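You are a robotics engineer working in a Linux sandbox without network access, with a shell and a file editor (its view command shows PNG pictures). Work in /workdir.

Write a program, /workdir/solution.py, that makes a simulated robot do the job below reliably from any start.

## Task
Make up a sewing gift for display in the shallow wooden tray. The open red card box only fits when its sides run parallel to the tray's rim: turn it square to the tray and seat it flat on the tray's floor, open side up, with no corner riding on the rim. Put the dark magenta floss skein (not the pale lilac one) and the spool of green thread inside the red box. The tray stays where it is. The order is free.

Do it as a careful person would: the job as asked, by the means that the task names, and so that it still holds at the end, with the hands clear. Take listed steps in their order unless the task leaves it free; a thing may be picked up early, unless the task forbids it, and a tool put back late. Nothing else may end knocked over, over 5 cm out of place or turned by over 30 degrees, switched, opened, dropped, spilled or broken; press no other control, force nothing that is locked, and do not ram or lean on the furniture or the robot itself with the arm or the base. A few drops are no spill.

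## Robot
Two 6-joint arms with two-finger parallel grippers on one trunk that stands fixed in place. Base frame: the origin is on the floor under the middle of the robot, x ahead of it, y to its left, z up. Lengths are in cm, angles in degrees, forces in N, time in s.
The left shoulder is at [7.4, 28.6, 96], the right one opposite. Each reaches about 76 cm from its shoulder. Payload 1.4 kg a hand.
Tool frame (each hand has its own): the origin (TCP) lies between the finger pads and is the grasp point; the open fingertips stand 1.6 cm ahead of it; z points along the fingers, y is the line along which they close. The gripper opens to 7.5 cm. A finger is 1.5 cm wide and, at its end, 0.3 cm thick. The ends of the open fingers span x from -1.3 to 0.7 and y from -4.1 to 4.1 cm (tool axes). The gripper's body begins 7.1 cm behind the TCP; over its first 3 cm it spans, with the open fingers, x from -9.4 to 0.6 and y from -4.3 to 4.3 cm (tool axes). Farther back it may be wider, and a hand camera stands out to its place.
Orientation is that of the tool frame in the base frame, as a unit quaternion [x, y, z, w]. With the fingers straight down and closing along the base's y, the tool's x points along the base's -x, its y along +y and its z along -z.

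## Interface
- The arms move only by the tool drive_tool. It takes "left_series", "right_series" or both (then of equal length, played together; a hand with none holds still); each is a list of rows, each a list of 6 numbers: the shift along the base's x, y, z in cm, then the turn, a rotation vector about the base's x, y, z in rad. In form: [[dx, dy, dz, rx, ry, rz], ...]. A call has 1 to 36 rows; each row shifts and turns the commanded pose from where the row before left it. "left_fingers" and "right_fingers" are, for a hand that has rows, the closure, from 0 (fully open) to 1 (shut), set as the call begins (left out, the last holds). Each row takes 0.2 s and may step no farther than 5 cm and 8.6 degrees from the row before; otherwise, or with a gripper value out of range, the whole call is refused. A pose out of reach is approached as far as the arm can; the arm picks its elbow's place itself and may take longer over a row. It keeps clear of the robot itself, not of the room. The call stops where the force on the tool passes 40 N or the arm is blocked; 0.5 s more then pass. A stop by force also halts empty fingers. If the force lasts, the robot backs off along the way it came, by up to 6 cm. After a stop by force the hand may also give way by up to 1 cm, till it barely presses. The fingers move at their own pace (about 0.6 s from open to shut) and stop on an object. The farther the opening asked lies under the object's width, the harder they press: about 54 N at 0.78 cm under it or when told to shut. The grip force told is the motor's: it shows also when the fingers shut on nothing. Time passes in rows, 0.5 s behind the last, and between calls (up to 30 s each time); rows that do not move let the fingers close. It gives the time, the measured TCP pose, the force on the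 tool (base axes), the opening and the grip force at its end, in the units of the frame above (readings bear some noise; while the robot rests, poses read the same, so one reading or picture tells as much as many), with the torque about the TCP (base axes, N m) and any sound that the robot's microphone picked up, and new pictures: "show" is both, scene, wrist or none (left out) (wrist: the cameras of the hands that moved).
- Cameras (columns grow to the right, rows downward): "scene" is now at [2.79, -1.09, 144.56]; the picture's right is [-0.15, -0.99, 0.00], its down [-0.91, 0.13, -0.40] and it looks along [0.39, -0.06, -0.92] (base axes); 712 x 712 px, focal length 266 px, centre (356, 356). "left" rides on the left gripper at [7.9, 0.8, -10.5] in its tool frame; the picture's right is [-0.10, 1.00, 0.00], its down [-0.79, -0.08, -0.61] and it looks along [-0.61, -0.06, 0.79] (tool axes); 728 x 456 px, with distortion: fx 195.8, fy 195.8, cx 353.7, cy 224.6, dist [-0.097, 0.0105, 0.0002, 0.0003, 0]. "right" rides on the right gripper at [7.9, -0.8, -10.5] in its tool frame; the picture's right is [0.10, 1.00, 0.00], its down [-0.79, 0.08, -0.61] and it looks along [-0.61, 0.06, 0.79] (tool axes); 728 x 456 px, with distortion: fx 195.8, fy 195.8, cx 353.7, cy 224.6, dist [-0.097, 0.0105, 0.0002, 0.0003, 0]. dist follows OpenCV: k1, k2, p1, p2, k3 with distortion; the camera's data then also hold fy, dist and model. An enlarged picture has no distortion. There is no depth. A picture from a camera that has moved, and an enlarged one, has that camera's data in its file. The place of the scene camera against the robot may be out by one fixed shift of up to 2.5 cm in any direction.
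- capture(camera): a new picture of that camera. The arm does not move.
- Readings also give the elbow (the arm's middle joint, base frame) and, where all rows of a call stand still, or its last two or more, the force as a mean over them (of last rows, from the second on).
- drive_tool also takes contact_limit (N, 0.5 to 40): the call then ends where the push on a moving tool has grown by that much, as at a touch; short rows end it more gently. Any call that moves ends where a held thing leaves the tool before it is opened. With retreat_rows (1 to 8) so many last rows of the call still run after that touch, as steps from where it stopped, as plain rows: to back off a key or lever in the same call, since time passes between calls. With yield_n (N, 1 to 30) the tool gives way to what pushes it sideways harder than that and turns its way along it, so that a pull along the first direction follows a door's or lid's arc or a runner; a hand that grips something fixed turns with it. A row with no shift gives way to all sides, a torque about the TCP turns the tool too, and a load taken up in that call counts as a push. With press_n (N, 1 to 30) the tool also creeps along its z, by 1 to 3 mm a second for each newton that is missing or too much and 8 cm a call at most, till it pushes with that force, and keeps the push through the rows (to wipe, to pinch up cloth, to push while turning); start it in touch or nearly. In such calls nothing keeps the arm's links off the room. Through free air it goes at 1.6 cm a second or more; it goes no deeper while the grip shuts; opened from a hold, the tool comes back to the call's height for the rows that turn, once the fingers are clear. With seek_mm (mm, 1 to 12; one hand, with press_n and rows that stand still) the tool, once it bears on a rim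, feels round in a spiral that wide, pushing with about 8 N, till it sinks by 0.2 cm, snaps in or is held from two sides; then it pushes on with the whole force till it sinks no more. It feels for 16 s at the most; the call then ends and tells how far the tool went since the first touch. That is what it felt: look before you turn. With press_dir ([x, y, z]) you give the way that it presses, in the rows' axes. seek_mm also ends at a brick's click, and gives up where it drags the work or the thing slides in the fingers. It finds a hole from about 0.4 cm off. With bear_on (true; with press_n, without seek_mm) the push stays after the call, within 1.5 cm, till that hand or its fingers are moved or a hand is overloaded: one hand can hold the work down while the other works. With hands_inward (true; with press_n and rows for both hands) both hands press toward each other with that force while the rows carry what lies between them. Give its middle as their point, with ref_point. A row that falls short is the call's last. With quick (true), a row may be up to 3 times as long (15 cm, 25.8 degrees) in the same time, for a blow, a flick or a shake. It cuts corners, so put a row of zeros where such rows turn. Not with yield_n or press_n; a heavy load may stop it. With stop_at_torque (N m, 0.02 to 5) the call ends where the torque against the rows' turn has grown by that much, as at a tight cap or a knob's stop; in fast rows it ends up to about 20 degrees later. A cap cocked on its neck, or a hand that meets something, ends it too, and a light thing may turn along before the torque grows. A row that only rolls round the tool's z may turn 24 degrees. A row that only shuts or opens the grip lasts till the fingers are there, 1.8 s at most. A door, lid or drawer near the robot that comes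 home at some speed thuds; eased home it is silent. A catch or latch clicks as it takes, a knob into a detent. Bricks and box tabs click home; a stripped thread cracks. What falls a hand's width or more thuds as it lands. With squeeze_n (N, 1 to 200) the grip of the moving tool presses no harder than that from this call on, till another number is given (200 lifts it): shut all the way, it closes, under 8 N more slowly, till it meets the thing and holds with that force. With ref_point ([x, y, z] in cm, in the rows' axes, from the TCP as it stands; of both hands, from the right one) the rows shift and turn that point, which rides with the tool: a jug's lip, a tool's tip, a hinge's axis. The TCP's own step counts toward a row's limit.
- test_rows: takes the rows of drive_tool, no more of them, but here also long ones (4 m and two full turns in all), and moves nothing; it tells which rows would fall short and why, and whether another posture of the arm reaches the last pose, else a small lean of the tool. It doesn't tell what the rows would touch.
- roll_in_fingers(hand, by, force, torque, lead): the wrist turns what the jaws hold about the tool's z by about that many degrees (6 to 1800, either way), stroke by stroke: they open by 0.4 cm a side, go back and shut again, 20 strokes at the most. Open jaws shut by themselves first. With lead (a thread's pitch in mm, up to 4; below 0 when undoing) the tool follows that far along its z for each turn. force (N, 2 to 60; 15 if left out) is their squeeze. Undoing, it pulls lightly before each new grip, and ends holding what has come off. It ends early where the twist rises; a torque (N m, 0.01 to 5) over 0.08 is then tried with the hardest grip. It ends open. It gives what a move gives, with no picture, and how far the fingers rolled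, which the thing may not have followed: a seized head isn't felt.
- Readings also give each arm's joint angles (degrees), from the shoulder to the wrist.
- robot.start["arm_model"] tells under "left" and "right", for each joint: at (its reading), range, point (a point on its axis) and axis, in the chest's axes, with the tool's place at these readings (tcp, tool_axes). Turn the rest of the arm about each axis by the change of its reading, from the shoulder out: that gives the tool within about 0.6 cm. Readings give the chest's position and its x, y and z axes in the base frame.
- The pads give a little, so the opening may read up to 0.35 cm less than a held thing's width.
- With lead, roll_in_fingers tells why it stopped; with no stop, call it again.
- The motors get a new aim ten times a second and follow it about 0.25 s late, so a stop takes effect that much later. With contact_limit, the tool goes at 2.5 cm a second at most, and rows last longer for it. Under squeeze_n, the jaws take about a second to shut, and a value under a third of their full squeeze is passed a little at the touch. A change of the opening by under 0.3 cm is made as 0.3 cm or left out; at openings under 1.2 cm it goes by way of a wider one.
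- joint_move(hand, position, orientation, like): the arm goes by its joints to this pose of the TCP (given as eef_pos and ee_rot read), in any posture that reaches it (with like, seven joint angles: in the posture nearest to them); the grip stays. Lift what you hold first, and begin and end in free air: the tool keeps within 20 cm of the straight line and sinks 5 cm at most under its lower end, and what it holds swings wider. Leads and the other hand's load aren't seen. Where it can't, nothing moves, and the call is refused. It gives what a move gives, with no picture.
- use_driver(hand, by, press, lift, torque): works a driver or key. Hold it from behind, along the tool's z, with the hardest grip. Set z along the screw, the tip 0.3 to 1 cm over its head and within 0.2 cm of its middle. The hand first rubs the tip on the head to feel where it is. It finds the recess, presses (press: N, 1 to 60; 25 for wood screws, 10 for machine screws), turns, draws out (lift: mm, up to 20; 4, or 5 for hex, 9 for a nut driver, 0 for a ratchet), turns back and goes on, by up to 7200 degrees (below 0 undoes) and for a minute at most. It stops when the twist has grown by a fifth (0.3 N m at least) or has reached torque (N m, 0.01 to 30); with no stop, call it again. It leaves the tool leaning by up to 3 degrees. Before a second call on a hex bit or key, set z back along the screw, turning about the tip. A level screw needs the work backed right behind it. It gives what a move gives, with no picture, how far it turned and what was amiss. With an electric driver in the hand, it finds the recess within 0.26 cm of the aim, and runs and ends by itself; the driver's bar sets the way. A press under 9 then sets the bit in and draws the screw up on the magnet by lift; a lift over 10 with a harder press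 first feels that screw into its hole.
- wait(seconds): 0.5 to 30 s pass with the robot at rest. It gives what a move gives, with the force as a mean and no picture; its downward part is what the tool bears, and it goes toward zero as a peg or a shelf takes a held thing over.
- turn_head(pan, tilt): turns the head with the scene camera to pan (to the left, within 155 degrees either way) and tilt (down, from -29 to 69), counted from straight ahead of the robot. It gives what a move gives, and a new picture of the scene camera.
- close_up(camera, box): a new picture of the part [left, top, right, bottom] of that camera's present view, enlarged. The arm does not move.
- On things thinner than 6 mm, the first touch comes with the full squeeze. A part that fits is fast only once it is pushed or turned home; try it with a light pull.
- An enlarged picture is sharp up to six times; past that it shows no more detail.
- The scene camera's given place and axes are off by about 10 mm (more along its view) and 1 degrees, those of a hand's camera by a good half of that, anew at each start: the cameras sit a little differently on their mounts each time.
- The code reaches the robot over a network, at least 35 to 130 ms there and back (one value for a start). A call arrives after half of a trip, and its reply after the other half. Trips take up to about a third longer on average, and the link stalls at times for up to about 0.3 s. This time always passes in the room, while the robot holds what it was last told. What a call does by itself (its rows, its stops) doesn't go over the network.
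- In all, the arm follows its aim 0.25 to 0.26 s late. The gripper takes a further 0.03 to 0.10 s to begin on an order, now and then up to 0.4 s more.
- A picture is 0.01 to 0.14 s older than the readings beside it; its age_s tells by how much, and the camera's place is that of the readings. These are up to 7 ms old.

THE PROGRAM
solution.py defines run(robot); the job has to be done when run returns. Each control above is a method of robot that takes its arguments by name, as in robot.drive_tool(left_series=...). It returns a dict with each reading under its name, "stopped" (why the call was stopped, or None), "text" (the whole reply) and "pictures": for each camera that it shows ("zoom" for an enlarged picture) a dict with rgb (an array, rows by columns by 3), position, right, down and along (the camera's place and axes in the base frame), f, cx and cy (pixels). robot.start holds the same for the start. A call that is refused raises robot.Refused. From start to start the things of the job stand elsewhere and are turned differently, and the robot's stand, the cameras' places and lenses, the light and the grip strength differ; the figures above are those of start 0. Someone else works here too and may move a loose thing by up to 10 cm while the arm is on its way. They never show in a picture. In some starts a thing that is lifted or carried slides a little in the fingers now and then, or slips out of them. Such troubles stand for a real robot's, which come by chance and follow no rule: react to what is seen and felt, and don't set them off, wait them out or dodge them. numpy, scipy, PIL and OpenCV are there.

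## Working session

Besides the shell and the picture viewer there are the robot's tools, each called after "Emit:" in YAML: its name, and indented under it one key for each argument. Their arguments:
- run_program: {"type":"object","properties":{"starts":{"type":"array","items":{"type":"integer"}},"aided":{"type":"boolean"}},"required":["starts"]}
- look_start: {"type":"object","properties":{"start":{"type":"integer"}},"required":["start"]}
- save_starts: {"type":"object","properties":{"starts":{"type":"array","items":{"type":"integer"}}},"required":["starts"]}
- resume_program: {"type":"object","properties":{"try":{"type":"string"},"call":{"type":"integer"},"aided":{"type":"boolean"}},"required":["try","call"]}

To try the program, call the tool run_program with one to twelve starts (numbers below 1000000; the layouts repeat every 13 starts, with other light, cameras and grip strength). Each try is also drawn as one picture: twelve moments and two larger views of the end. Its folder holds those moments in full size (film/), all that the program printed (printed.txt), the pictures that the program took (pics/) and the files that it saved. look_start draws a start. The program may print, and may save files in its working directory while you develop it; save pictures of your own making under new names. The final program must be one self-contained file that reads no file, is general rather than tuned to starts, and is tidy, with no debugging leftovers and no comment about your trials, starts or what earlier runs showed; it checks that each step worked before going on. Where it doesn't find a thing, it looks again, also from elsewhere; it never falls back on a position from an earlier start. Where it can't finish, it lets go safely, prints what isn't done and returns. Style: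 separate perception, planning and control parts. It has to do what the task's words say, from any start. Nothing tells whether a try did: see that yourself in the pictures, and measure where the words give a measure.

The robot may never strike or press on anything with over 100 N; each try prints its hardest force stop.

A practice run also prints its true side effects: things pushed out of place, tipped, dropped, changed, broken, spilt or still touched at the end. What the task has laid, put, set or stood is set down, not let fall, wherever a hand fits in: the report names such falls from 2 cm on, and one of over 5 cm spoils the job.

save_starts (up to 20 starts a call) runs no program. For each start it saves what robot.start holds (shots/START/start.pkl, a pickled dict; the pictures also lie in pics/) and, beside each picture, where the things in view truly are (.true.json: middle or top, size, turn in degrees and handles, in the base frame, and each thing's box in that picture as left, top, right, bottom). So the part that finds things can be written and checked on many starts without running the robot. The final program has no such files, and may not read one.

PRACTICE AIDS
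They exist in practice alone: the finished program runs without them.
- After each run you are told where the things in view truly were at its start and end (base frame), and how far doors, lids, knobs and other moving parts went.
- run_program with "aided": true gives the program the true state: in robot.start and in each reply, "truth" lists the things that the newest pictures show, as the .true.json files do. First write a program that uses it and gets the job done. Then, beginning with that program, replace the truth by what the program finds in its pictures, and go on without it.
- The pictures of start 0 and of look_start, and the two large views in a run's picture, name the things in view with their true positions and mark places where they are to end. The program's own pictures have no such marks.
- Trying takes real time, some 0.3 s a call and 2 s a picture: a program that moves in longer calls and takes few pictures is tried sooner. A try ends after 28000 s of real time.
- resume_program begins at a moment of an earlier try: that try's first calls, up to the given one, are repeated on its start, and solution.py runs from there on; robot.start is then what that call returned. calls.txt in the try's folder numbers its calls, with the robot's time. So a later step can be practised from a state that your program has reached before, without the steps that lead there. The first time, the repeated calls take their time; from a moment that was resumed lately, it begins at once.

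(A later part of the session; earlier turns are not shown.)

```bash
cd /workdir; ls; ls dev runs; wc -l dev/*.py; cat dev/p1_base.py dev/p2_fit.py
```

```text
dev
pics
runs
shots
solution.py
start0
tmp
dev:
build.sh
data.py
harness.py
kin0.py
mont.py
p1_base.py
p2_fit.py
p3_find.py
p4_arm.py
p5_plan.py
p6_control.py
show.py
sol.py
summ.py
t1.py
t2.py
t3.py
t4.py
t5.py
t6.py
t7.py
t8.py
t9.py
viz.py

runs:
002_start0
003_start13
003_start14
003_start15
003_start16
003_start17
003_start18
003_start19
004_start13
004_start14
004_start15
004_start16
004_start17
004_start19
005_start15
006_start0
007_start1
007_start2
007_start3
007_start4
007_start5
007_start6
007_start7
007_start9
     6 dev/data.py
    43 dev/harness.py
    16 dev/kin0.py
    19 dev/mont.py
   150 dev/p1_base.py
   334 dev/p2_fit.py
   344 dev/p3_find.py
    76 dev/p4_arm.py
   158 dev/p5_plan.py
   396 dev/p6_control.py
    12 dev/show.py
  1458 dev/sol.py
     5 dev/summ.py
    19 dev/t1.py
    43 dev/t2.py
    16 dev/t3.py
    25 dev/t4.py
    18 dev/t5.py
    17 dev/t6.py
    42 dev/t7.py
    18 dev/t8.py
    36 dev/t9.py
    16 dev/viz.py
  3267 total
"""Make up a sewing gift: seat the red card box in the wooden tray, then lay the
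magenta skein and stand the spool of green thread in it.

Lengths are in cm and angles in degrees; a pose is a 4 x 4 matrix. The file has
four parts: geometry, perception, planning and control.
"""
from collections import Counter
from contextlib import suppress
from copy import copy
from dataclasses import dataclass
from functools import cached_property
from itertools import product

import cv2
import numpy as np
from scipy import ndimage
from scipy.optimize import least_squares
from scipy.spatial import cKDTree
from scipy.spatial.transform import Rotation

# The things. Each has its origin in the middle of its foot, x along its length.
BOX = np.array([15.0, 13.0, 3.5])
BOX_WALL = 0.15
TRAY = np.array([19.0, 15.0, 2.2])
TRAY_WALL, TRAY_FLOOR = 0.8, 0.3
RIM_WIDTH, RIM_HEIGHT, RIM_CREASE = 0.53, 2.1, 0.45  # as the rounded rim looks
SPOOL_HEIGHT, SPOOL_RADIUS, FLANGE = 4.3, 1.42, 0.2
THREAD_RADIUS, THREAD_END = 1.23, 0.65
SKEIN_LENGTH, SKEIN_WIDTH, SKEIN_HEIGHT = 16.3, 1.3, 0.9

MAGENTA_DEPTH = 1.6  # the least ratio of blue to green in the dark skein

# The part of the bench that is searched: x from, to and y from, to.
WORK_AREA = np.array([[28.0, 76.0], [-56.0, 56.0]])

# The gripper, in its tool frame.
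FULL_OPENING = 7.5
FINGER_END = np.array([0.05, 0.0, 1.42])    # middle of the edge that ends a finger
FINGER_CORNER = np.array([0.65, 0.17, 0.85])  # as the hand camera sees it; y counts from the pad
HAND_CAMERA = np.array([8.5, 0.0, -11.2])
TRUNK_FRONT = 24.0  # the hand camera stays ahead of this x while the hand is low

# How the things are handled.
OPENINGS = {"box": (3.6, 1.3), "skein": (3.8, 2.6), "spool": (6.0, 4.2)}  # to take a thing, and to leave it
LEAST_WIDTH = {"box": -1.0, "skein": 0.1, "spool": 1.6}  # the opening while a thing is held
SQUEEZE = {"box": 200, "skein": 25, "spool": 25}  # N
GUARD = 20.0      # N of push that end a move near the things
BOX_BITE = 2.0    # how deep the fingers reach down the box's wall
SPOOL_BITE = 1.2  # how far above the spool's foot they end
HOVER = 6.0       # how far above a grip the hand stops to look
TIPPING = 9.0     # the box's slant as it enters the tray
DIAGONAL = 39.8   # the skein's angle to the box's length
HEAD_TILT = 55.0
GOES = 5          # how often the robot sets about one thing
STILL = [0.0] * 6

TASKS = {"box": "the red box is not seated in the tray",
         "skein": "the magenta skein is not in the box",
         "spool": "the spool of green thread is not in the box"}


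class Trouble(Exception):
    """A step did not go as planned."""


# ----------------------------------------------------------------------------
# Geometry
# ----------------------------------------------------------------------------

def shift(x=0.0, y=0.0, z=0.0):
    pose = np.eye(4)
    pose[:3, 3] = x, y, z
    return pose


def turn(x=0.0, y=0.0, z=0.0):
    """The pose turned by the rotation vector (x, y, z)."""
    pose = np.eye(4)
    pose[:3, :3] = Rotation.from_rotvec([x, y, z], degrees=True).as_matrix()
    return pose


def nudge(step):
    """The pose for a shift (first three numbers) and a turn (last three)."""
    return shift(*step[:3]) @ turn(*step[3:])


def step_of(pose):
    return np.r_[pose[:3, 3], Rotation.from_matrix(pose[:3, :3]).as_rotvec(degrees=True)]


def raised(pose, height):
    return shift(z=height) @ pose


def inverse(pose):
    return np.linalg.inv(pose)


def carry(pose, points):
    return np.asarray(points, float) @ pose[:3, :3].T + pose[:3, 3]


def unit(vectors):
    return vectors / np.maximum(np.linalg.norm(vectors, axis=-1, keepdims=True), 1e-9)


def heading(pose):
    return np.degrees(np.arctan2(pose[1, 0], pose[0, 0]))


def lean(pose):
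    return np.degrees(np.arccos(np.clip(pose[2, 2], -1, 1)))


def wrap(angle, period=360.0):
    return (angle + period / 2) % period - period / 2


def level(pose, height):
    """The pose stood upright at this height."""
    return shift(pose[0, 3], pose[1, 3], height) @ turn(z=heading(pose))


def is_lying(pose):
    return abs(pose[2, 2]) < 0.7


def corners(size):
    """The eight corners of a block that stands on its origin."""
    return np.array(list(product((-0.5, 0.5), (-0.5, 0.5), (0.0, 1.0)))) * size


def ring(size, height):
    """Points round a rectangle at a height."""
    loop = np.array([[-1, -1], [1, -1], [1, 1], [-1, 1], [-1, -1]]) * size[:2] / 2
    points = np.concatenate([np.linspace(a, b, 24) for a, b in zip(loop, loop[1:])])
    return np.column_stack([points, np.full(len(points), height)])


# Points on each thing, for keeping clear of it.
SURFACES = {
    "tray": ring(TRAY - TRAY_WALL, TRAY[2]),
    "box": np.vstack([ring(BOX, BOX[2] * part) for part in (0.4, 0.7, 1.0)]),
    "skein": np.vstack([ring(np.array([SKEIN_LENGTH, SKEIN_WIDTH]), SKEIN_HEIGHT * part) for part in (0.4, 0.9)]),
    "spool": np.array([[SPOOL_RADIUS * np.cos(angle), SPOOL_RADIUS * np.sin(angle), height]
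                       for angle in np.radians(range(0, 360, 20)) for height in np.linspace(0, SPOOL_HEIGHT, 5)]),
}


# ----------------------------------------------------------------------------
# Perception: pictures
# ----------------------------------------------------------------------------

class View:
    """A picture with its lens and the camera's pose."""

    def __init__(self, picture):
        self.rgb = np.asarray(picture["rgb"], np.float32)
        self.focal = np.array([picture["f"], picture.get("fy", picture["f"])], float)
        self.centre = np.array([picture["cx"], picture["cy"]], float) - 0.5
        self.dist = np.asarray(picture.get("dist", np.zeros(5)), float)
        self.size = np.array(self.rgb.shape[1::-1])
        axes = np.column_stack([picture[axis] for axis in ("right", "down", "along")])
        self.pose = shift(*picture["position"])
        self.pose[:3, :3] = Rotation.from_matrix(axes).as_matrix()

    def project(self, points):
        """Pixels of points given in the camera's frame."""
        depth = np.maximum(points[..., 2], 0.3)
        x, y = points[..., 0] / depth, points[..., 1] / depth
        k1, k2, p1, p2, k3 = self.dist
        r2 = x * x + y * y
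        gain = 1 + r2 * (k1 + r2 * (k2 + r2 * k3))
        bent = np.stack([x * gain + 2 * p1 * x * y + p2 * (r2 + 2 * x * x),
                         y * gain + p1 * (r2 + 2 * y * y) + 2 * p2 * x * y], -1)
        return bent * self.focal + self.centre

    def pixels(self, points):
        """Pixels of points given in the world."""
        return self.project(carry(inverse(self.pose), points))

    def rays(self, pixels):
        """Directions of pixels in the camera's frame, with a depth of one."""
        flat = ((np.asarray(pixels, float) - self.centre) / self.focal).reshape(-1, 1, 2)
        stop = (cv2.TERM_CRITERIA_COUNT, 30, 0)
        flat = cv2.undistortPointsIter(flat, np.eye(3), self.dist, None, None, stop)[:, 0]
        return np.column_stack([flat, np.ones(len(flat))])

    def on_plane(self, pixels, height):
        """Where the pixels' rays meet the level plane at this height."""
        rays = self.rays(pixels) @ self.pose[:3, :3].T
        reach = (height - self.pose[2, 3]) / np.minimum(rays[:, 2], -1e-3)
        return self.pose[:3, 3] + rays * reach[:, None]

    def shows(self, pixels, margin=2):
        return np.all((pixels >= margin) & (pixels < self.size - 1 - margin), axis=-1)

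    @cached_property
    def smooth(self):
        return cv2.GaussianBlur(self.rgb, (0, 0), 0.7)

    @cached_property
    def colours(self):
        """Masks of the colours that tell the things apart."""
        r, g, b = np.moveaxis(self.smooth + 4, -1, 0)
        most, least = np.maximum(np.maximum(r, g), b), np.minimum(np.minimum(r, g), b)
        masks = {
            "red": (r > 1.55 * g) & (b > 0.9 * g) & (r > 1.35 * b),
            "magenta": (r > 1.25 * g) & (b > 1.45 * g) & (b > 0.85 * r) & (b > 60),
            "green": (g > 1.25 * r) & (g > 1.2 * b),
            "grey": (most < 1.25 * least) & (most > 70),
            "black": (most < 1.3 * least + 4) & (most < 105),
            "wood": (r > 0.95 * g) & (g > 1.1 * b) & (r < 1.7 * g),
        }
        return {name: mask.astype(np.float32) for name, mask in masks.items()}


def sample(image, pixels):
    """The image's values at pixels of any shape."""
    rows = pixels.reshape(len(pixels), -1, 2).astype(np.float32)
    values = cv2.remap(image, rows[..., 0], rows[..., 1], cv2.INTER_LINEAR,
                       borderMode=cv2.BORDER_REPLICATE)
    return values.reshape(pixels.shape[:-1] + image.shape[2:])


# ----------------------------------------------------------------------------
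# Perception: outlines of the things, as seen from an eye in the thing's frame
# ----------------------------------------------------------------------------

@dataclass
class Outline:
    """Short pieces of edge: their middles, half spans and ways out of the thing."""
    points: np.ndarray
    spans: np.ndarray
    outward: np.ndarray
    colour: np.ndarray

    def __getitem__(self, chosen):
        return Outline(*(part[chosen] for part in vars(self).values()))

    def moved(self, pose):
        axes = pose[:3, :3].T
        return Outline(carry(pose, self.points), self.spans @ axes, self.outward @ axes, self.colour)

    @staticmethod
    def join(outlines):
        return Outline(*(np.concatenate(parts) for parts in zip(*(vars(o).values() for o in outlines))))

    @staticmethod
    def along(path, outward, colour):
        """The pieces between the successive points of a path."""
        points = (path[1:] + path[:-1]) / 2
        return Outline(points, (path[1:] - path[:-1]) / 2,
                       np.broadcast_to(outward, points.shape), np.full(len(points), colour))

    @staticmethod
    def straight(start, end, outward, colour, piece, trim=0.25):
        start, end = np.array(start, float), np.array(end, float)
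        length, way = np.linalg.norm(end - start), unit(end - start)
        path = np.linspace(start + trim * way, end - trim * way, max(3, round(length / piece)) + 1)
        return Outline.along(path, outward, colour)


def hidden(points, eye, blocks):
    """Which points lie behind one of the blocks, each given by two corners."""
    rays = eye - points
    rays = np.where(np.abs(rays) < 1e-6, 1e-6, rays)
    result = np.zeros(len(points), bool)
    for low, high in blocks:
        a, b = (np.array(low) - points) / rays, (np.array(high) - points) / rays
        enter, leave = np.minimum(a, b).max(1), np.maximum(a, b).min(1)
        result |= (leave > np.maximum(enter, 0)) & (enter < 1)
    return result


def walls(size, thickness, inset=0.0):
    """The four walls of an open box as blocks, each given by two corners."""
    blocks = []
    for k, side in product((0, 1), (-1, 1)):
        ends = np.array([-size / 2 + inset, size / 2 - inset])
        ends[:, k] = side * (size[k] / 2 - thickness + inset), side * (size[k] / 2 - inset)
        ends[:, 2] = 0, size[2] - inset
        blocks.append((ends.min(0), ends.max(0)))
    return blocks


def behind(outline_of, pose, blocks):
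    """The outline less what the blocks hide; `pose` is the thing's pose among the blocks."""
    def visible(eye):
        outline = outline_of(eye)
        return outline[~hidden(carry(pose, outline.points), carry(pose, eye), blocks)]
    return visible


def box_outline(eye):
    """The box's silhouette, and the lit top edge of each wall turned to the eye."""
    middle, axes, edges = np.array([0, 0, BOX[2] / 2]), np.eye(3), []
    for k, a, b in product(range(3), (-1, 1), (-1, 1)):
        first, second = a * axes[(k + 1) % 3], b * axes[(k + 2) % 3]
        out = first + second
        point, half = middle + out * BOX / 2, axes[k] * BOX / 2
        seen = [(eye - point) @ face > 0 for face in (first, second)]
        if seen[0] != seen[1]:
            edges.append(Outline.straight(point - half, point + half, out, "red", 0.7))
        elif all(seen) and out[2] > 0 and (eye - point) @ (out * [1, 1, 0]) > 3:
            edges.append(Outline.straight(point - half, point + half, -axes[2], "lip", 0.7))
    return Outline.join(edges)


def tray_outline(eye):
    """The two top edges of each bar of the rim, and the foot of each face turned to the eye."""
    up, edges = np.array([0.0, 0.0, 1.0]), []
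    for k, side in product((0, 1), (-1, 1)):
        out = side * np.eye(3)[k]
        half = np.eye(3)[1 - k] * (TRAY[1 - k] / 2 - TRAY_WALL)
        for face, place, low in ((out, out * TRAY / 2, 0.05), (-out, out * (TRAY / 2 - RIM_WIDTH), RIM_CREASE)):
            foot, brow = place + up * low, place + up * RIM_HEIGHT
            facing = unit(eye - brow) @ face
            edges.append(Outline.straight(brow - half, brow + half, face - up * (facing > 0), "wood", 1.2))
            if facing > 0.15:
                edges.append(Outline.straight(foot - half, foot + half, face, "wood", 1.2))
    outline = Outline.join(edges)
    return outline[~hidden(outline.points, eye, walls(TRAY * [1, 1, 0] + up * RIM_HEIGHT, RIM_WIDTH, 0.1))]


def spool_outline(eye):
    """The border of the thread, and the back of the flange that is turned to the eye."""
    toward = unit(np.array([eye[0], eye[1], 0.0]))
    across, up = np.array([-toward[1], toward[0], 0.0]), np.array([0.0, 0.0, 1.0])
    away = max(np.hypot(eye[0], eye[1]), SPOOL_RADIUS + 0.01)
    near, far = (SPOOL_HEIGHT, 0.0) if eye[2] > SPOOL_HEIGHT / 2 else (0.0, SPOOL_HEIGHT)
    inward, cosine, edges = np.sign(far - near), THREAD_RADIUS / away, []
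    for side in (-1, 1):
        normal = toward * cosine + side * across * np.sqrt(1 - cosine ** 2)
        line = normal * THREAD_RADIUS
        edges.append(Outline.straight(line + up * (near + inward * 1.9), line + up * (far - inward * 0.7),
                                      normal, "green", 0.3, trim=0))
    for radius, height, first, last, way, colour in (
            (SPOOL_RADIUS, near, 100, 260, -inward, "grey"),
            (SPOOL_RADIUS, near + inward * FLANGE, -42, 42, -inward, "green"),
            (THREAD_RADIUS, far - inward * THREAD_END, -65, 65, inward, "green")):
        angles = np.radians(np.linspace(first, last, 11))[:, None]
        ring = np.cos(angles) * toward + np.sin(angles) * across
        edges.append(Outline.along(ring * radius + up * height, way * up, colour))
    return Outline.join(edges)


# ----------------------------------------------------------------------------
# Perception: fitting an outline to a picture
# ----------------------------------------------------------------------------

# The colours which show that something else stands before an edge.
COVERS = {"red": ["black"], "lip": ["black"], "wood": ["black", "red", "magenta"]}


@dataclass
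class Fit:
    """A pose, how many pieces of outline the picture bears out, and their share of those in sight."""
    pose: np.ndarray
    matched: int
    share: float

    def good(self, matched, share=0.6):
        return self.matched >= matched and self.share >= share


def lay_out(view, outline, pose):
    """The pieces that fall into the picture, with their pixels and outward normals there."""
    points = carry(pose, outline.points)
    pixels = view.project(points)
    spans = view.project(carry(pose, outline.points + outline.spans)) - pixels
    normals = unit(spans[:, ::-1] * [1, -1])
    outward = view.project(carry(pose, outline.points + 0.05 * outline.outward)) - pixels
    normals *= np.where(np.sum(normals * outward, 1) < 0, -1, 1)[:, None]
    keep = view.shows(pixels, 4) & (points[:, 2] > 1)
    return outline[keep], pixels[keep], spans[keep], normals[keep]


def edge_strengths(view, outline, pixels, spans, normals, offsets):
    """How much each offset across each piece looks like its edge, and where something covers it."""
    across = pixels[:, None] + offsets[None, :, None] * normals[:, None]
    grid = across[:, :, None] + np.linspace(-0.9, 0.9, 7)[:, None] * spans[:, None, None]
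    profile = sample(view.smooth, grid).mean(2) + 25
    slope = np.gradient(profile, offsets, axis=1) / ndimage.gaussian_filter1d(profile, 10, axis=1)
    grey = slope.mean(2, keepdims=True)
    strength = np.linalg.norm(grey + 3 * (slope - grey), axis=2)
    inside, outside = across - 2.5 * normals[:, None], across + 2.5 * normals[:, None]
    covered, masks = np.zeros(strength.shape, bool), view.colours
    for colour in np.unique(outline.colour):
        rows = outline.colour == colour
        if colour == "lip":
            gate = sample(masks["red"], outside[rows]) * (grey[rows, :, 0] < 0)
        elif colour == "wood":
            gate = sample(masks["wood"], inside[rows])
        else:
            gate = sample(masks[colour], inside[rows]) * (1 - sample(masks[colour], outside[rows]))
        strength[rows] *= gate > 0.3
        for cover in COVERS.get(colour, ()):
            covered[rows] |= sample(masks[cover], inside[rows]) + sample(masks[cover], outside[rows]) > 0.5
    covered |= ~view.shows(across)
    return np.where(covered, 0, strength), covered


def match_edges(view, outline, pixels, spans, normals, search):
    """For each piece the offset of its likeliest edge, a weight, and whether it is in plain sight."""
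    offsets = np.arange(-search - 1, search + 1.01, 0.5)
    strength, covered = edge_strengths(view, outline, pixels, spans, normals, offsets)
    before, middle, after = strength[:, :-2], strength[:, 1:-1], strength[:, 2:]
    peak = (middle >= before) & (middle > after) & (before > 0) & (after > 0)
    score = peak * middle * np.exp(-0.5 * (offsets[1:-1] / search) ** 2)
    rows, best = np.arange(len(score)), score.argmax(1)
    a, b, c = before[rows, best], middle[rows, best], after[rows, best]
    offset = offsets[1:-1][best] + 0.25 * np.clip((a - c) / np.minimum(a - 2 * b + c, -1e-6), -1, 1)
    weight = np.clip((score[rows, best] - 0.02) / 0.08, 0, 1)
    return offset, weight, ~covered[:, len(offsets) // 2]


def slopes(function):
    """The change of a function of a pose step, per cm and per degree."""
    base = function(np.zeros(6))
    return np.column_stack([(function(0.01 * step) - base) / 0.01 for step in np.eye(6)])


def likeliest_pose(view, outline_of, guess, doubt):
    """Of many poses scattered round the guess, the one with the most edge under its outline.

    This settles which is which among faint edges that run side by side.
    """
    pose = inverse(view.pose) @ guess
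    laid = lay_out(view, outline_of(inverse(pose)[:3, 3]), pose)
    outline, pixels, _, normals = laid
    if len(pixels) < 6:
        return guess
    slope = slopes(lambda step: np.sum(view.project(carry(pose @ nudge(step), outline.points)) * normals, 1))
    reach = np.clip(3 * np.linalg.norm(slope * doubt, axis=1).max(), 4, 60)
    offsets = np.arange(-reach, reach, 0.5)
    strength = edge_strengths(view, *laid, offsets)[0]
    strength = np.pad(np.sqrt(np.maximum(strength, 0.015)), ((0, 0), (1, 1)))
    dice, steps = np.random.default_rng(0), np.zeros((1, 6))
    for scatter, slack in ((1.0, 5), (0.4, 5), (0.25, 3), (0.15, 3), (0.08, 1), (0.04, 1)):
        steps = np.vstack([steps, dice.choice(steps, 6000) + scatter * dice.normal(size=(6000, 6))])
        places = np.clip(np.round(2 * ((steps * doubt) @ slope.T + reach)).astype(int) + 1, 0, len(offsets) + 1)
        score = ndimage.maximum_filter1d(strength, slack, axis=1)[np.arange(len(pixels)), places].sum(1)
        steps = steps[np.argsort(0.15 * np.sum(steps ** 2, 1) - score)[:round(250 * scatter)]]
    return guess @ nudge(steps[0] * doubt)


def fit_outline(view, outline_of, guess, doubt, search=None):
    """Move a thing from its guessed pose in the world till its outline lies on the picture's edges.

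    `doubt` is how far off the guess may be along and about the thing's own axes, and
    `search` how many pixels to each side plain edges are first looked for; without
    it, the fit begins at the likeliest pose.
    """
    start = guess if search else likeliest_pose(view, outline_of, guess, np.asarray(doubt))
    pose, guess, search = inverse(view.pose) @ start, inverse(view.pose) @ guess, search or 2.5
    stiffness = np.diag(1 / np.square(doubt))
    for reach in [*np.geomspace(search, 2.5, 2 + round(np.log2(search))), 2]:
        laid = lay_out(view, outline_of(inverse(pose)[:3, 3]), pose)
        outline, pixels, _, normals = laid
        if len(pixels) < 6:
            return Fit(view.pose @ guess, 0, 0.0)
        offset, weight, plain = match_edges(view, *laid, reach)
        edge = pixels + offset[:, None] * normals

        def miss(step):
            return np.sum((view.project(carry(pose @ nudge(step), outline.points)) - edge) * normals, 1)

        slope = slopes(miss)
        for width in np.geomspace(reach, max(0.6, reach / 5), 4):
            error = miss(np.zeros(6))
            pull = slope.T * (weight / (1 + (error / width) ** 2) ** 2 / max(1.0, reach / 3) ** 2)
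            drift = step_of(inverse(guess) @ pose)
            pose = pose @ nudge(np.linalg.solve(pull @ slope + stiffness, -pull @ error - stiffness @ drift))
    allowed = max(1.0, 0.07 * view.focal[0] / np.linalg.norm(pose[:3, 3]))
    good = (np.abs(miss(np.zeros(6))) < allowed) & (weight > 0.1)
    return Fit(view.pose @ pose, int(good.sum()), float(good.sum() / max((plain | good).sum(), 1)))


def best_fit(fits):
    return max(fits, key=lambda fit: fit.matched * fit.share, default=Fit(np.eye(4), 0, 0.0))
```

```bash
cd /workdir; cat dev/p3_find.py
```

```text
# ----------------------------------------------------------------------------
# Perception: finding the things
# ----------------------------------------------------------------------------

def blobs(mask, least):
    """The pixels of each patch of a mask that has at least so many, largest first."""
    count, labels, stats, _ = cv2.connectedComponentsWithStats((mask > 0.5).astype(np.uint8))
    large = sorted((k for k in range(1, count) if stats[k, 4] >= least), key=lambda k: -stats[k, 4])
    return [np.argwhere(labels == k)[:, ::-1] for k in large]


def in_work_area(points):
    """Whether points of the bench lie where a hand could get at them."""
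    (near, far), (right, left) = WORK_AREA
    x, y = points[..., 0], points[..., 1]
    return (x > near) & (x < far) & (y > right) & (y < left)


def guess_box(view):
    """A rough pose of the box: the one whose corners span the same as the largest red patch on the bench."""
    angles = np.radians(np.arange(0, 360, 10))
    ways = np.stack([np.cos(angles), np.sin(angles)])
    for patch in blobs(view.colours["red"], 400):
        depth = view.focal[0] * np.sqrt(BOX[0] * BOX[1] / len(patch))
        middle = carry(view.pose, view.rays(patch.mean(0))[0] * depth) - [0, 0, BOX[2] / 2]
        if not in_work_area(middle):
            continue
        extent = (patch @ ways).max(0) + 0.5

        def miss(step):
            span = (view.pixels(carry(shift(*middle) @ nudge(step), corners(BOX))) @ ways).max(0)
            return np.r_[span - extent, step[3:5] / 2]

        results = [least_squares(miss, [0, 0, 0, 0, 0, angle], max_nfev=25) for angle in range(-60, 91, 45)]
        return shift(*middle) @ nudge(min(results, key=lambda result: result.cost).x)
    return None


def visible_box(box, tray):
    """The box's outline, less what the tray's rim hides."""
    return behind(box_outline, inverse(tray) @ box, walls(TRAY + [0, 0, 0.15], TRAY_WALL))


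def visible_tray(tray, box):
    """The tray's outline, less what the box hides."""
    return behind(tray_outline, inverse(box) @ tray, [corners(BOX + [0.3, 0.3, 0.15])[[0, -1]]])


def fit_box(view, guess, doubt, search, tray=None):
    return fit_outline(view, box_outline if tray is None else visible_box(guess, tray), guess, doubt, search)


def fit_tray(view, guess, doubt, search, box):
    return fit_outline(view, visible_tray(guess, box), guess, doubt, search)


def rim_score(shade, wood, size, scale):
    """For each pixel of a plan view, how much an upright rectangle round it looks like a wooden rim."""
    score = 1.0
    for k in (0, 1):
        length = round((size[1 - k] - 2 * TRAY_WALL) * scale)
        window = (length // 2, 1) if k == 0 else (1, length // 2)
        edge = cv2.blur(np.roll(shade, 1, k) - np.roll(shade, -1, k), window)
        edge = cv2.blur(np.minimum(np.sqrt(cv2.transform(edge * edge, np.ones((1, 3)))), 0.4), window)
        rim = cv2.blur(cv2.blur(wood, window), window)
        for side in (-1, 1):
            outer, middle, inner = (round(side * scale * (size[k] / 2 - part * RIM_WIDTH)) for part in (0.1, 0.5, 0.9))
            score = score * (np.roll(edge, outer, k) + np.roll(edge, inner, k)) * np.roll(rim, middle, k) ** 2
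    return score


def guess_trays(view, bench, count=3):
    """Likely poses of the tray, from plan views at the rim's height turned every way."""
    scale, half = 5.0, np.linalg.norm(np.diff(WORK_AREA)) / 2
    steps = np.arange(-half, half, 1 / scale)
    grid = np.stack(np.meshgrid(steps, steps, 0.0, indexing="ij"), -1)[:, :, 0]
    points = grid + [*WORK_AREA.mean(1), bench + RIM_HEIGHT]
    pixels = view.pixels(points)
    shade = np.log(sample(view.smooth, pixels) + 25)
    layers = (3 * shade - 2 * shade.mean(2, keepdims=True), sample(view.colours["wood"], pixels),
              in_work_area(points).astype(np.float32))
    found = []
    for angle in np.arange(0, 90, 2.5):
        turning = cv2.getRotationMatrix2D((half * scale, half * scale), -angle, 1)
        shade, wood, area = (cv2.warpAffine(layer, turning, (len(steps),) * 2) for layer in layers)
        for quarter in (0, 1):
            score = area * rim_score(shade, wood, TRAY[[quarter, 1 - quarter]], scale)
            best = np.unravel_index(score.argmax(), score.shape)
            pose = shift(*WORK_AREA.mean(1), bench) @ turn(z=angle) @ shift(*grid[best]) @ turn(z=90 * quarter)
            found.append((score[best], pose))
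    poses = []
    for _, pose in sorted(found, key=lambda item: -item[0]):
        if all(np.linalg.norm(pose[:2, 3] - other[:2, 3]) > 1.5
               or abs(wrap(heading(pose) - heading(other), 180)) > 8 for other in poses):
            poses.append(pose)
    return poses[:count]


def guess_spools(view, bench):
    """Where green patches of the thread's size are."""
    places = []
    for patch in blobs(view.colours["green"], 12):
        points = view.on_plane(patch, bench + SPOOL_RADIUS)
        place = points.mean(0)
        if in_work_area(place) and 0.9 < np.linalg.norm(points - place, axis=1).max() < 5:
            places.append(place)
    return places


def lying_spool(middle, angle):
    return shift(*middle) @ turn(z=angle) @ turn(y=90) @ shift(z=-SPOOL_HEIGHT / 2)


def fit_spool(view, place, floor):
    """Fit the spool near a place, standing on the floor's height or else lying on it."""
    pixel = view.pixels(place)[None]
    search = 1.0 * view.focal[0] / np.linalg.norm(place - view.pose[:3, 3])
    foot = shift(*view.on_plane(pixel, floor + 1.3)[0, :2], floor)
    standing = fit_outline(view, spool_outline, foot, [2, 2, 0.2, 1, 1, 0.1], search)
    if standing.good(28, 0.7):
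        return standing
    middle = view.on_plane(pixel, floor + SPOOL_RADIUS)[0]
    lying = [fit_outline(view, spool_outline, lying_spool(middle, angle), [0.2, 2, 2, 20, 2, 0.1], search)
             for angle in range(0, 180, 20)]
    return best_fit([standing, *lying])


def magenta_pixels(view):
    """The pixels of deep magenta; pale lilac is left out."""
    mask = cv2.morphologyEx(view.colours["magenta"], cv2.MORPH_OPEN, np.ones((2, 2)), anchor=(0, 0))
    patches = [patch for patch in blobs(mask, 6)
               if np.median(view.smooth[patch[:, 1], patch[:, 0]] @ [0, -MAGENTA_DEPTH, 1]) > 0]
    return np.concatenate(patches) if patches else np.zeros((0, 2))


def magenta_points(view, height):
    pixels = magenta_pixels(view)
    return view.on_plane(pixels, height) if len(pixels) else np.zeros((0, 3))


def strand(points):
    """The two ends of a level row of points, and the share of the points that lie in the row."""
    near = np.ones(len(points), bool)
    for width in (2.0, 1.2, 1.0):
        middle = points[near].mean(0)
        way = np.linalg.svd(points[near] - middle, full_matrices=False)[2][0]
        across = np.abs((points - middle)[:, :2] @ [-way[1], way[0]])
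        near = across <= max(width, np.percentile(across, 30))
    return middle + np.outer(np.percentile((points[near] - middle) @ way, [0.2, 99.8]), way), near.mean()


def skein_between(first, second):
    """The skein's pose with its axis from one point to another."""
    way = second - first
    angles = np.degrees([np.arctan2(way[1], way[0]), np.arcsin(unit(way)[2])])
    return shift(*(first + second) / 2) @ turn(z=angles[0]) @ turn(y=-angles[1]) @ shift(z=-SKEIN_HEIGHT / 2)


def rest_skein(view, ends, scene):
    """The lowest pose of the skein, with its ends on the rays to these points, that passes over all rims."""
    eye, best = view.pose[:3, 3], None
    tops = np.vstack([carry(scene.poses[name], SURFACES[name]) for name in ("tray", "box")])
    for rises in product(np.arange(0, 6, 0.4), repeat=2):
        points = ends + (eye - ends) * (np.array(rises) / (eye - ends)[:, 2])[:, None]
        pose, length = skein_between(*points), np.linalg.norm(points[1] - points[0])
        x, y, z = carry(inverse(pose), tops).T
        depth = z[(np.abs(x) < length / 2 - 0.5) & (np.abs(y) < 0.4)].max(initial=0)
        cost = sum(rises) + 20 * depth + 2 * max(length - SKEIN_LENGTH - 0.5, 0)
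        if best is None or cost < best[0]:
            best = cost, pose
    return best[1]


def find_skein(view, scene):
    """The pose of the long row of magenta in the work area, or None."""
    points = magenta_points(view, scene.bench + SKEIN_HEIGHT / 2)
    points = points[in_work_area(points)]
    if len(points) < 30:
        return None
    cells = np.round((points[:, :2] - points[:, :2].min(0)) * 2).astype(int)
    grid = np.zeros(cells.max(0) + 1, bool)
    grid[tuple(cells.T)] = True
    groups = ndimage.label(ndimage.maximum_filter(grid, 10))[0][tuple(cells.T)]
    for group in np.argsort(-np.bincount(groups))[:3]:
        if np.sum(groups == group) >= 30:
            ends, straight = strand(points[groups == group])
            if 0.6 < np.linalg.norm(ends[1] - ends[0]) / SKEIN_LENGTH < 1.3 and straight > 0.8:
                return rest_skein(view, ends, scene)
    return None


def track_skein(view, guess):
    """The skein's pose in the plane of a guess, reckoned from the end nearer to the camera, or None."""
    pixels = magenta_pixels(view)
    if len(pixels) < 40:
        return None
    local = copy(view)
    local.pose = inverse(guess) @ view.pose
    points = local.on_plane(pixels, SKEIN_HEIGHT / 2)
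    points = points[(np.abs(points[:, 0]) < SKEIN_LENGTH / 2 + 4) & (np.abs(points[:, 1]) < 3.5)]
    if len(points) < 40:
        return None
    ends = strand(points)[0]
    ends = ends[np.argsort(ends[:, 0])]
    length, pose = np.linalg.norm(ends[1] - ends[0]), skein_between(*ends)
    if length < 4:
        return None
    toward = np.sign(carry(inverse(pose), local.pose[:3, 3])[0])
    return guess @ pose @ shift(toward * (length - SKEIN_LENGTH) / 2)


def find_spool(view, scene):
    """The pose of the spool of green thread, or None."""
    fit = best_fit([fit_spool(view, place, scene.floor(place)) for place in guess_spools(view, scene.bench)[:3]])
    return fit.pose if fit.good(18, 0.45) else None


def sight(view, landmarks, pivot, doubt, search=None):
    """Fit the camera's pose to things of known pose, given as pairs of outline and pose.

    `doubt` is how far the camera may be shifted, and turned about the pivot.
    """
    frame = shift(*pivot)
    placed = [(outline_of, inverse(frame) @ pose) for outline_of, pose in landmarks]

    def outline(eye):
        return Outline.join([of(carry(inverse(pose), eye)).moved(pose) for of, pose in placed])

    fit = fit_outline(view, outline, frame, np.repeat(doubt, 3), search)
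    return Fit(frame @ inverse(fit.pose) @ view.pose, fit.matched, fit.share)


def camera_from_fingers(view, camera, opening):
    """The hand camera's pose in the tool frame, put right by where it sees the fingertips."""
    mask = cv2.morphologyEx(view.colours["black"], cv2.MORPH_OPEN, np.ones((3, 3)))
    fingers = blobs(mask, 3000)
    if len(fingers) != 2:
        return None
    tips = []
    for finger in fingers:
        rays = view.rays(finger) @ camera[:3, :3].T
        rise = np.arctan2(rays[:, 2], -rays[:, 0])
        tip = unit(rays[rise > rise.max() - 0.004]).mean(0)
        tips.append(tip / np.hypot(tip[0], tip[2]))
    first, second = sorted(tips, key=lambda tip: tip[1])
    distance = (opening + 2 * FINGER_CORNER[1]) / (second[1] - first[1])
    better = camera.copy()
    better[:3, 3] = FINGER_CORNER * [1, 0, 1] - distance * (first + second) / 2
    askew = distance * np.linalg.norm((second - first)[[0, 2]])
    return better if askew < 0.25 and np.linalg.norm(better[:3, 3] - camera[:3, 3]) < 3.5 else None


# ----------------------------------------------------------------------------
# Perception: the whole scene
# ----------------------------------------------------------------------------

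@dataclass
class Scene:
    """The bench's height and the poses of the things that were found."""
    bench: float
    poses: dict

    def within(self, name, points, margin=0.0):
        """Whether all the points lie over the tray or the box."""
        local = carry(inverse(self.poses[name]), points)
        return bool(np.all(np.abs(local[..., :2]) < {"tray": TRAY, "box": BOX}[name][:2] / 2 + margin))

    def floor(self, point):
        """The height of what a thing stands on at this point."""
        if self.within("box", point):
            return self.poses["box"][2, 3] + BOX_WALL
        return self.bench + TRAY_FLOOR * self.within("tray", point)

    def in_box(self, name):
        """Whether the skein or the spool lies between the box's walls and down on its floor."""
        if name not in self.poses:
            return False
        axis = {"skein": [[x, 0, SKEIN_HEIGHT / 2] for x in (-0.4 * SKEIN_LENGTH, 0.4 * SKEIN_LENGTH)],
                "spool": [[0, 0, SPOOL_HEIGHT / 2]]}[name]
        points = carry(self.poses[name], axis)
        heights = carry(inverse(self.poses["box"]), points)[:, 2]
        return self.within("box", points) and heights.max() < {"skein": 2.0, "spool": BOX[2]}[name]

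    def seated(self, slack=0.65):
        """Whether the box is square within the tray's rim, with no corner higher than `slack` over the floor."""
        box = inverse(self.poses["tray"]) @ self.poses["box"]
        foot = corners(BOX * [1, 1, 0])
        return (box[2, 2] > 0 and carry(box, foot)[:, 2].max() < TRAY_FLOOR + slack
                and self.within("tray", carry(self.poses["box"], foot), -0.1))

    def unfinished(self):
        """The things that are not in their place, in the order in which to take them."""
        loose = [name for name in ("skein", "spool") if not self.in_box(name)]
        if self.seated():
            return loose
        in_tray = [name for name in loose if name in self.poses and self.within("tray", self.poses[name][:3, 3], 1)]
        return in_tray + ["box"] + [name for name in loose if name not in in_tray]


def find_tray(view, box, last):
    """A rough pose of the tray: under the box, where it last was, or wherever a rim shows."""
    def fits(guesses):
        return [fit_tray(view, guess, [1, 1, 0.7, 1.5, 1.5, 4], 4, box) for guess in guesses]

    bench = (box if last is None else last)[2, 3]
    fit = best_fit(fits([level(box, bench)] + ([] if last is None else [last])))
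    if not fit.good(60, 0.75):
        fit = best_fit([fit, *fits(guess_trays(view, bench))])
    return fit.pose if fit.good(40, 0.55) else None


def survey(plain, zoom, last_tray):
    """The scene as a camera shows it, or None if the box or the tray does not show.

    `zoom(point, reach)` gives an enlarged view of what lies round a point. The camera's
    pose is only roughly known, so the scene is turned till the tray stands level in it.
    """
    guess = guess_box(plain)
    if guess is None:
        return None
    near_box = zoom(guess[:3, 3], 16)
    box = fit_box(near_box, guess, [5, 5, 5, 8, 8, 10], 30)
    if not box.good(40, 0.5):
        return None
    wide = zoom(np.r_[WORK_AREA.mean(1), box.pose[2, 3]], 56)
    guess = find_tray(wide, box.pose, last_tray)
    if guess is None:
        return None
    near_tray = near_box if np.linalg.norm((guess - box.pose)[:2, 3]) < 3 else zoom(guess[:3, 3], 16)
    tray = fit_tray(near_tray, guess, [0.5, 0.5, 0.7, 1.5, 1.5, 2], None, box.pose)
    box = fit_box(near_box, box.pose, [2, 2, 2, 4, 4, 4], 6, tray.pose)
    if not (tray.good(35, 0.55) and box.good(35, 0.7)):
        return None
    flat = lean(inverse(tray.pose) @ box.pose) < 2
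    up, pivot = unit(tray.pose[:3, 2] + 2 * flat * box.pose[:3, 2]), shift(*tray.pose[:3, 3])
    levelling = pivot @ turn(*np.degrees(np.cross(up, [0, 0, 1]))) @ inverse(pivot)
    scene = Scene(pivot[2, 3], {"tray": level(tray.pose, pivot[2, 3]), "box": levelling @ box.pose})
    wide.pose = levelling @ wide.pose
    for name, pose in (("skein", find_skein(wide, scene)), ("spool", find_spool(wide, scene))):
        if pose is not None:
            scene.poses[name] = pose
    return scene
```

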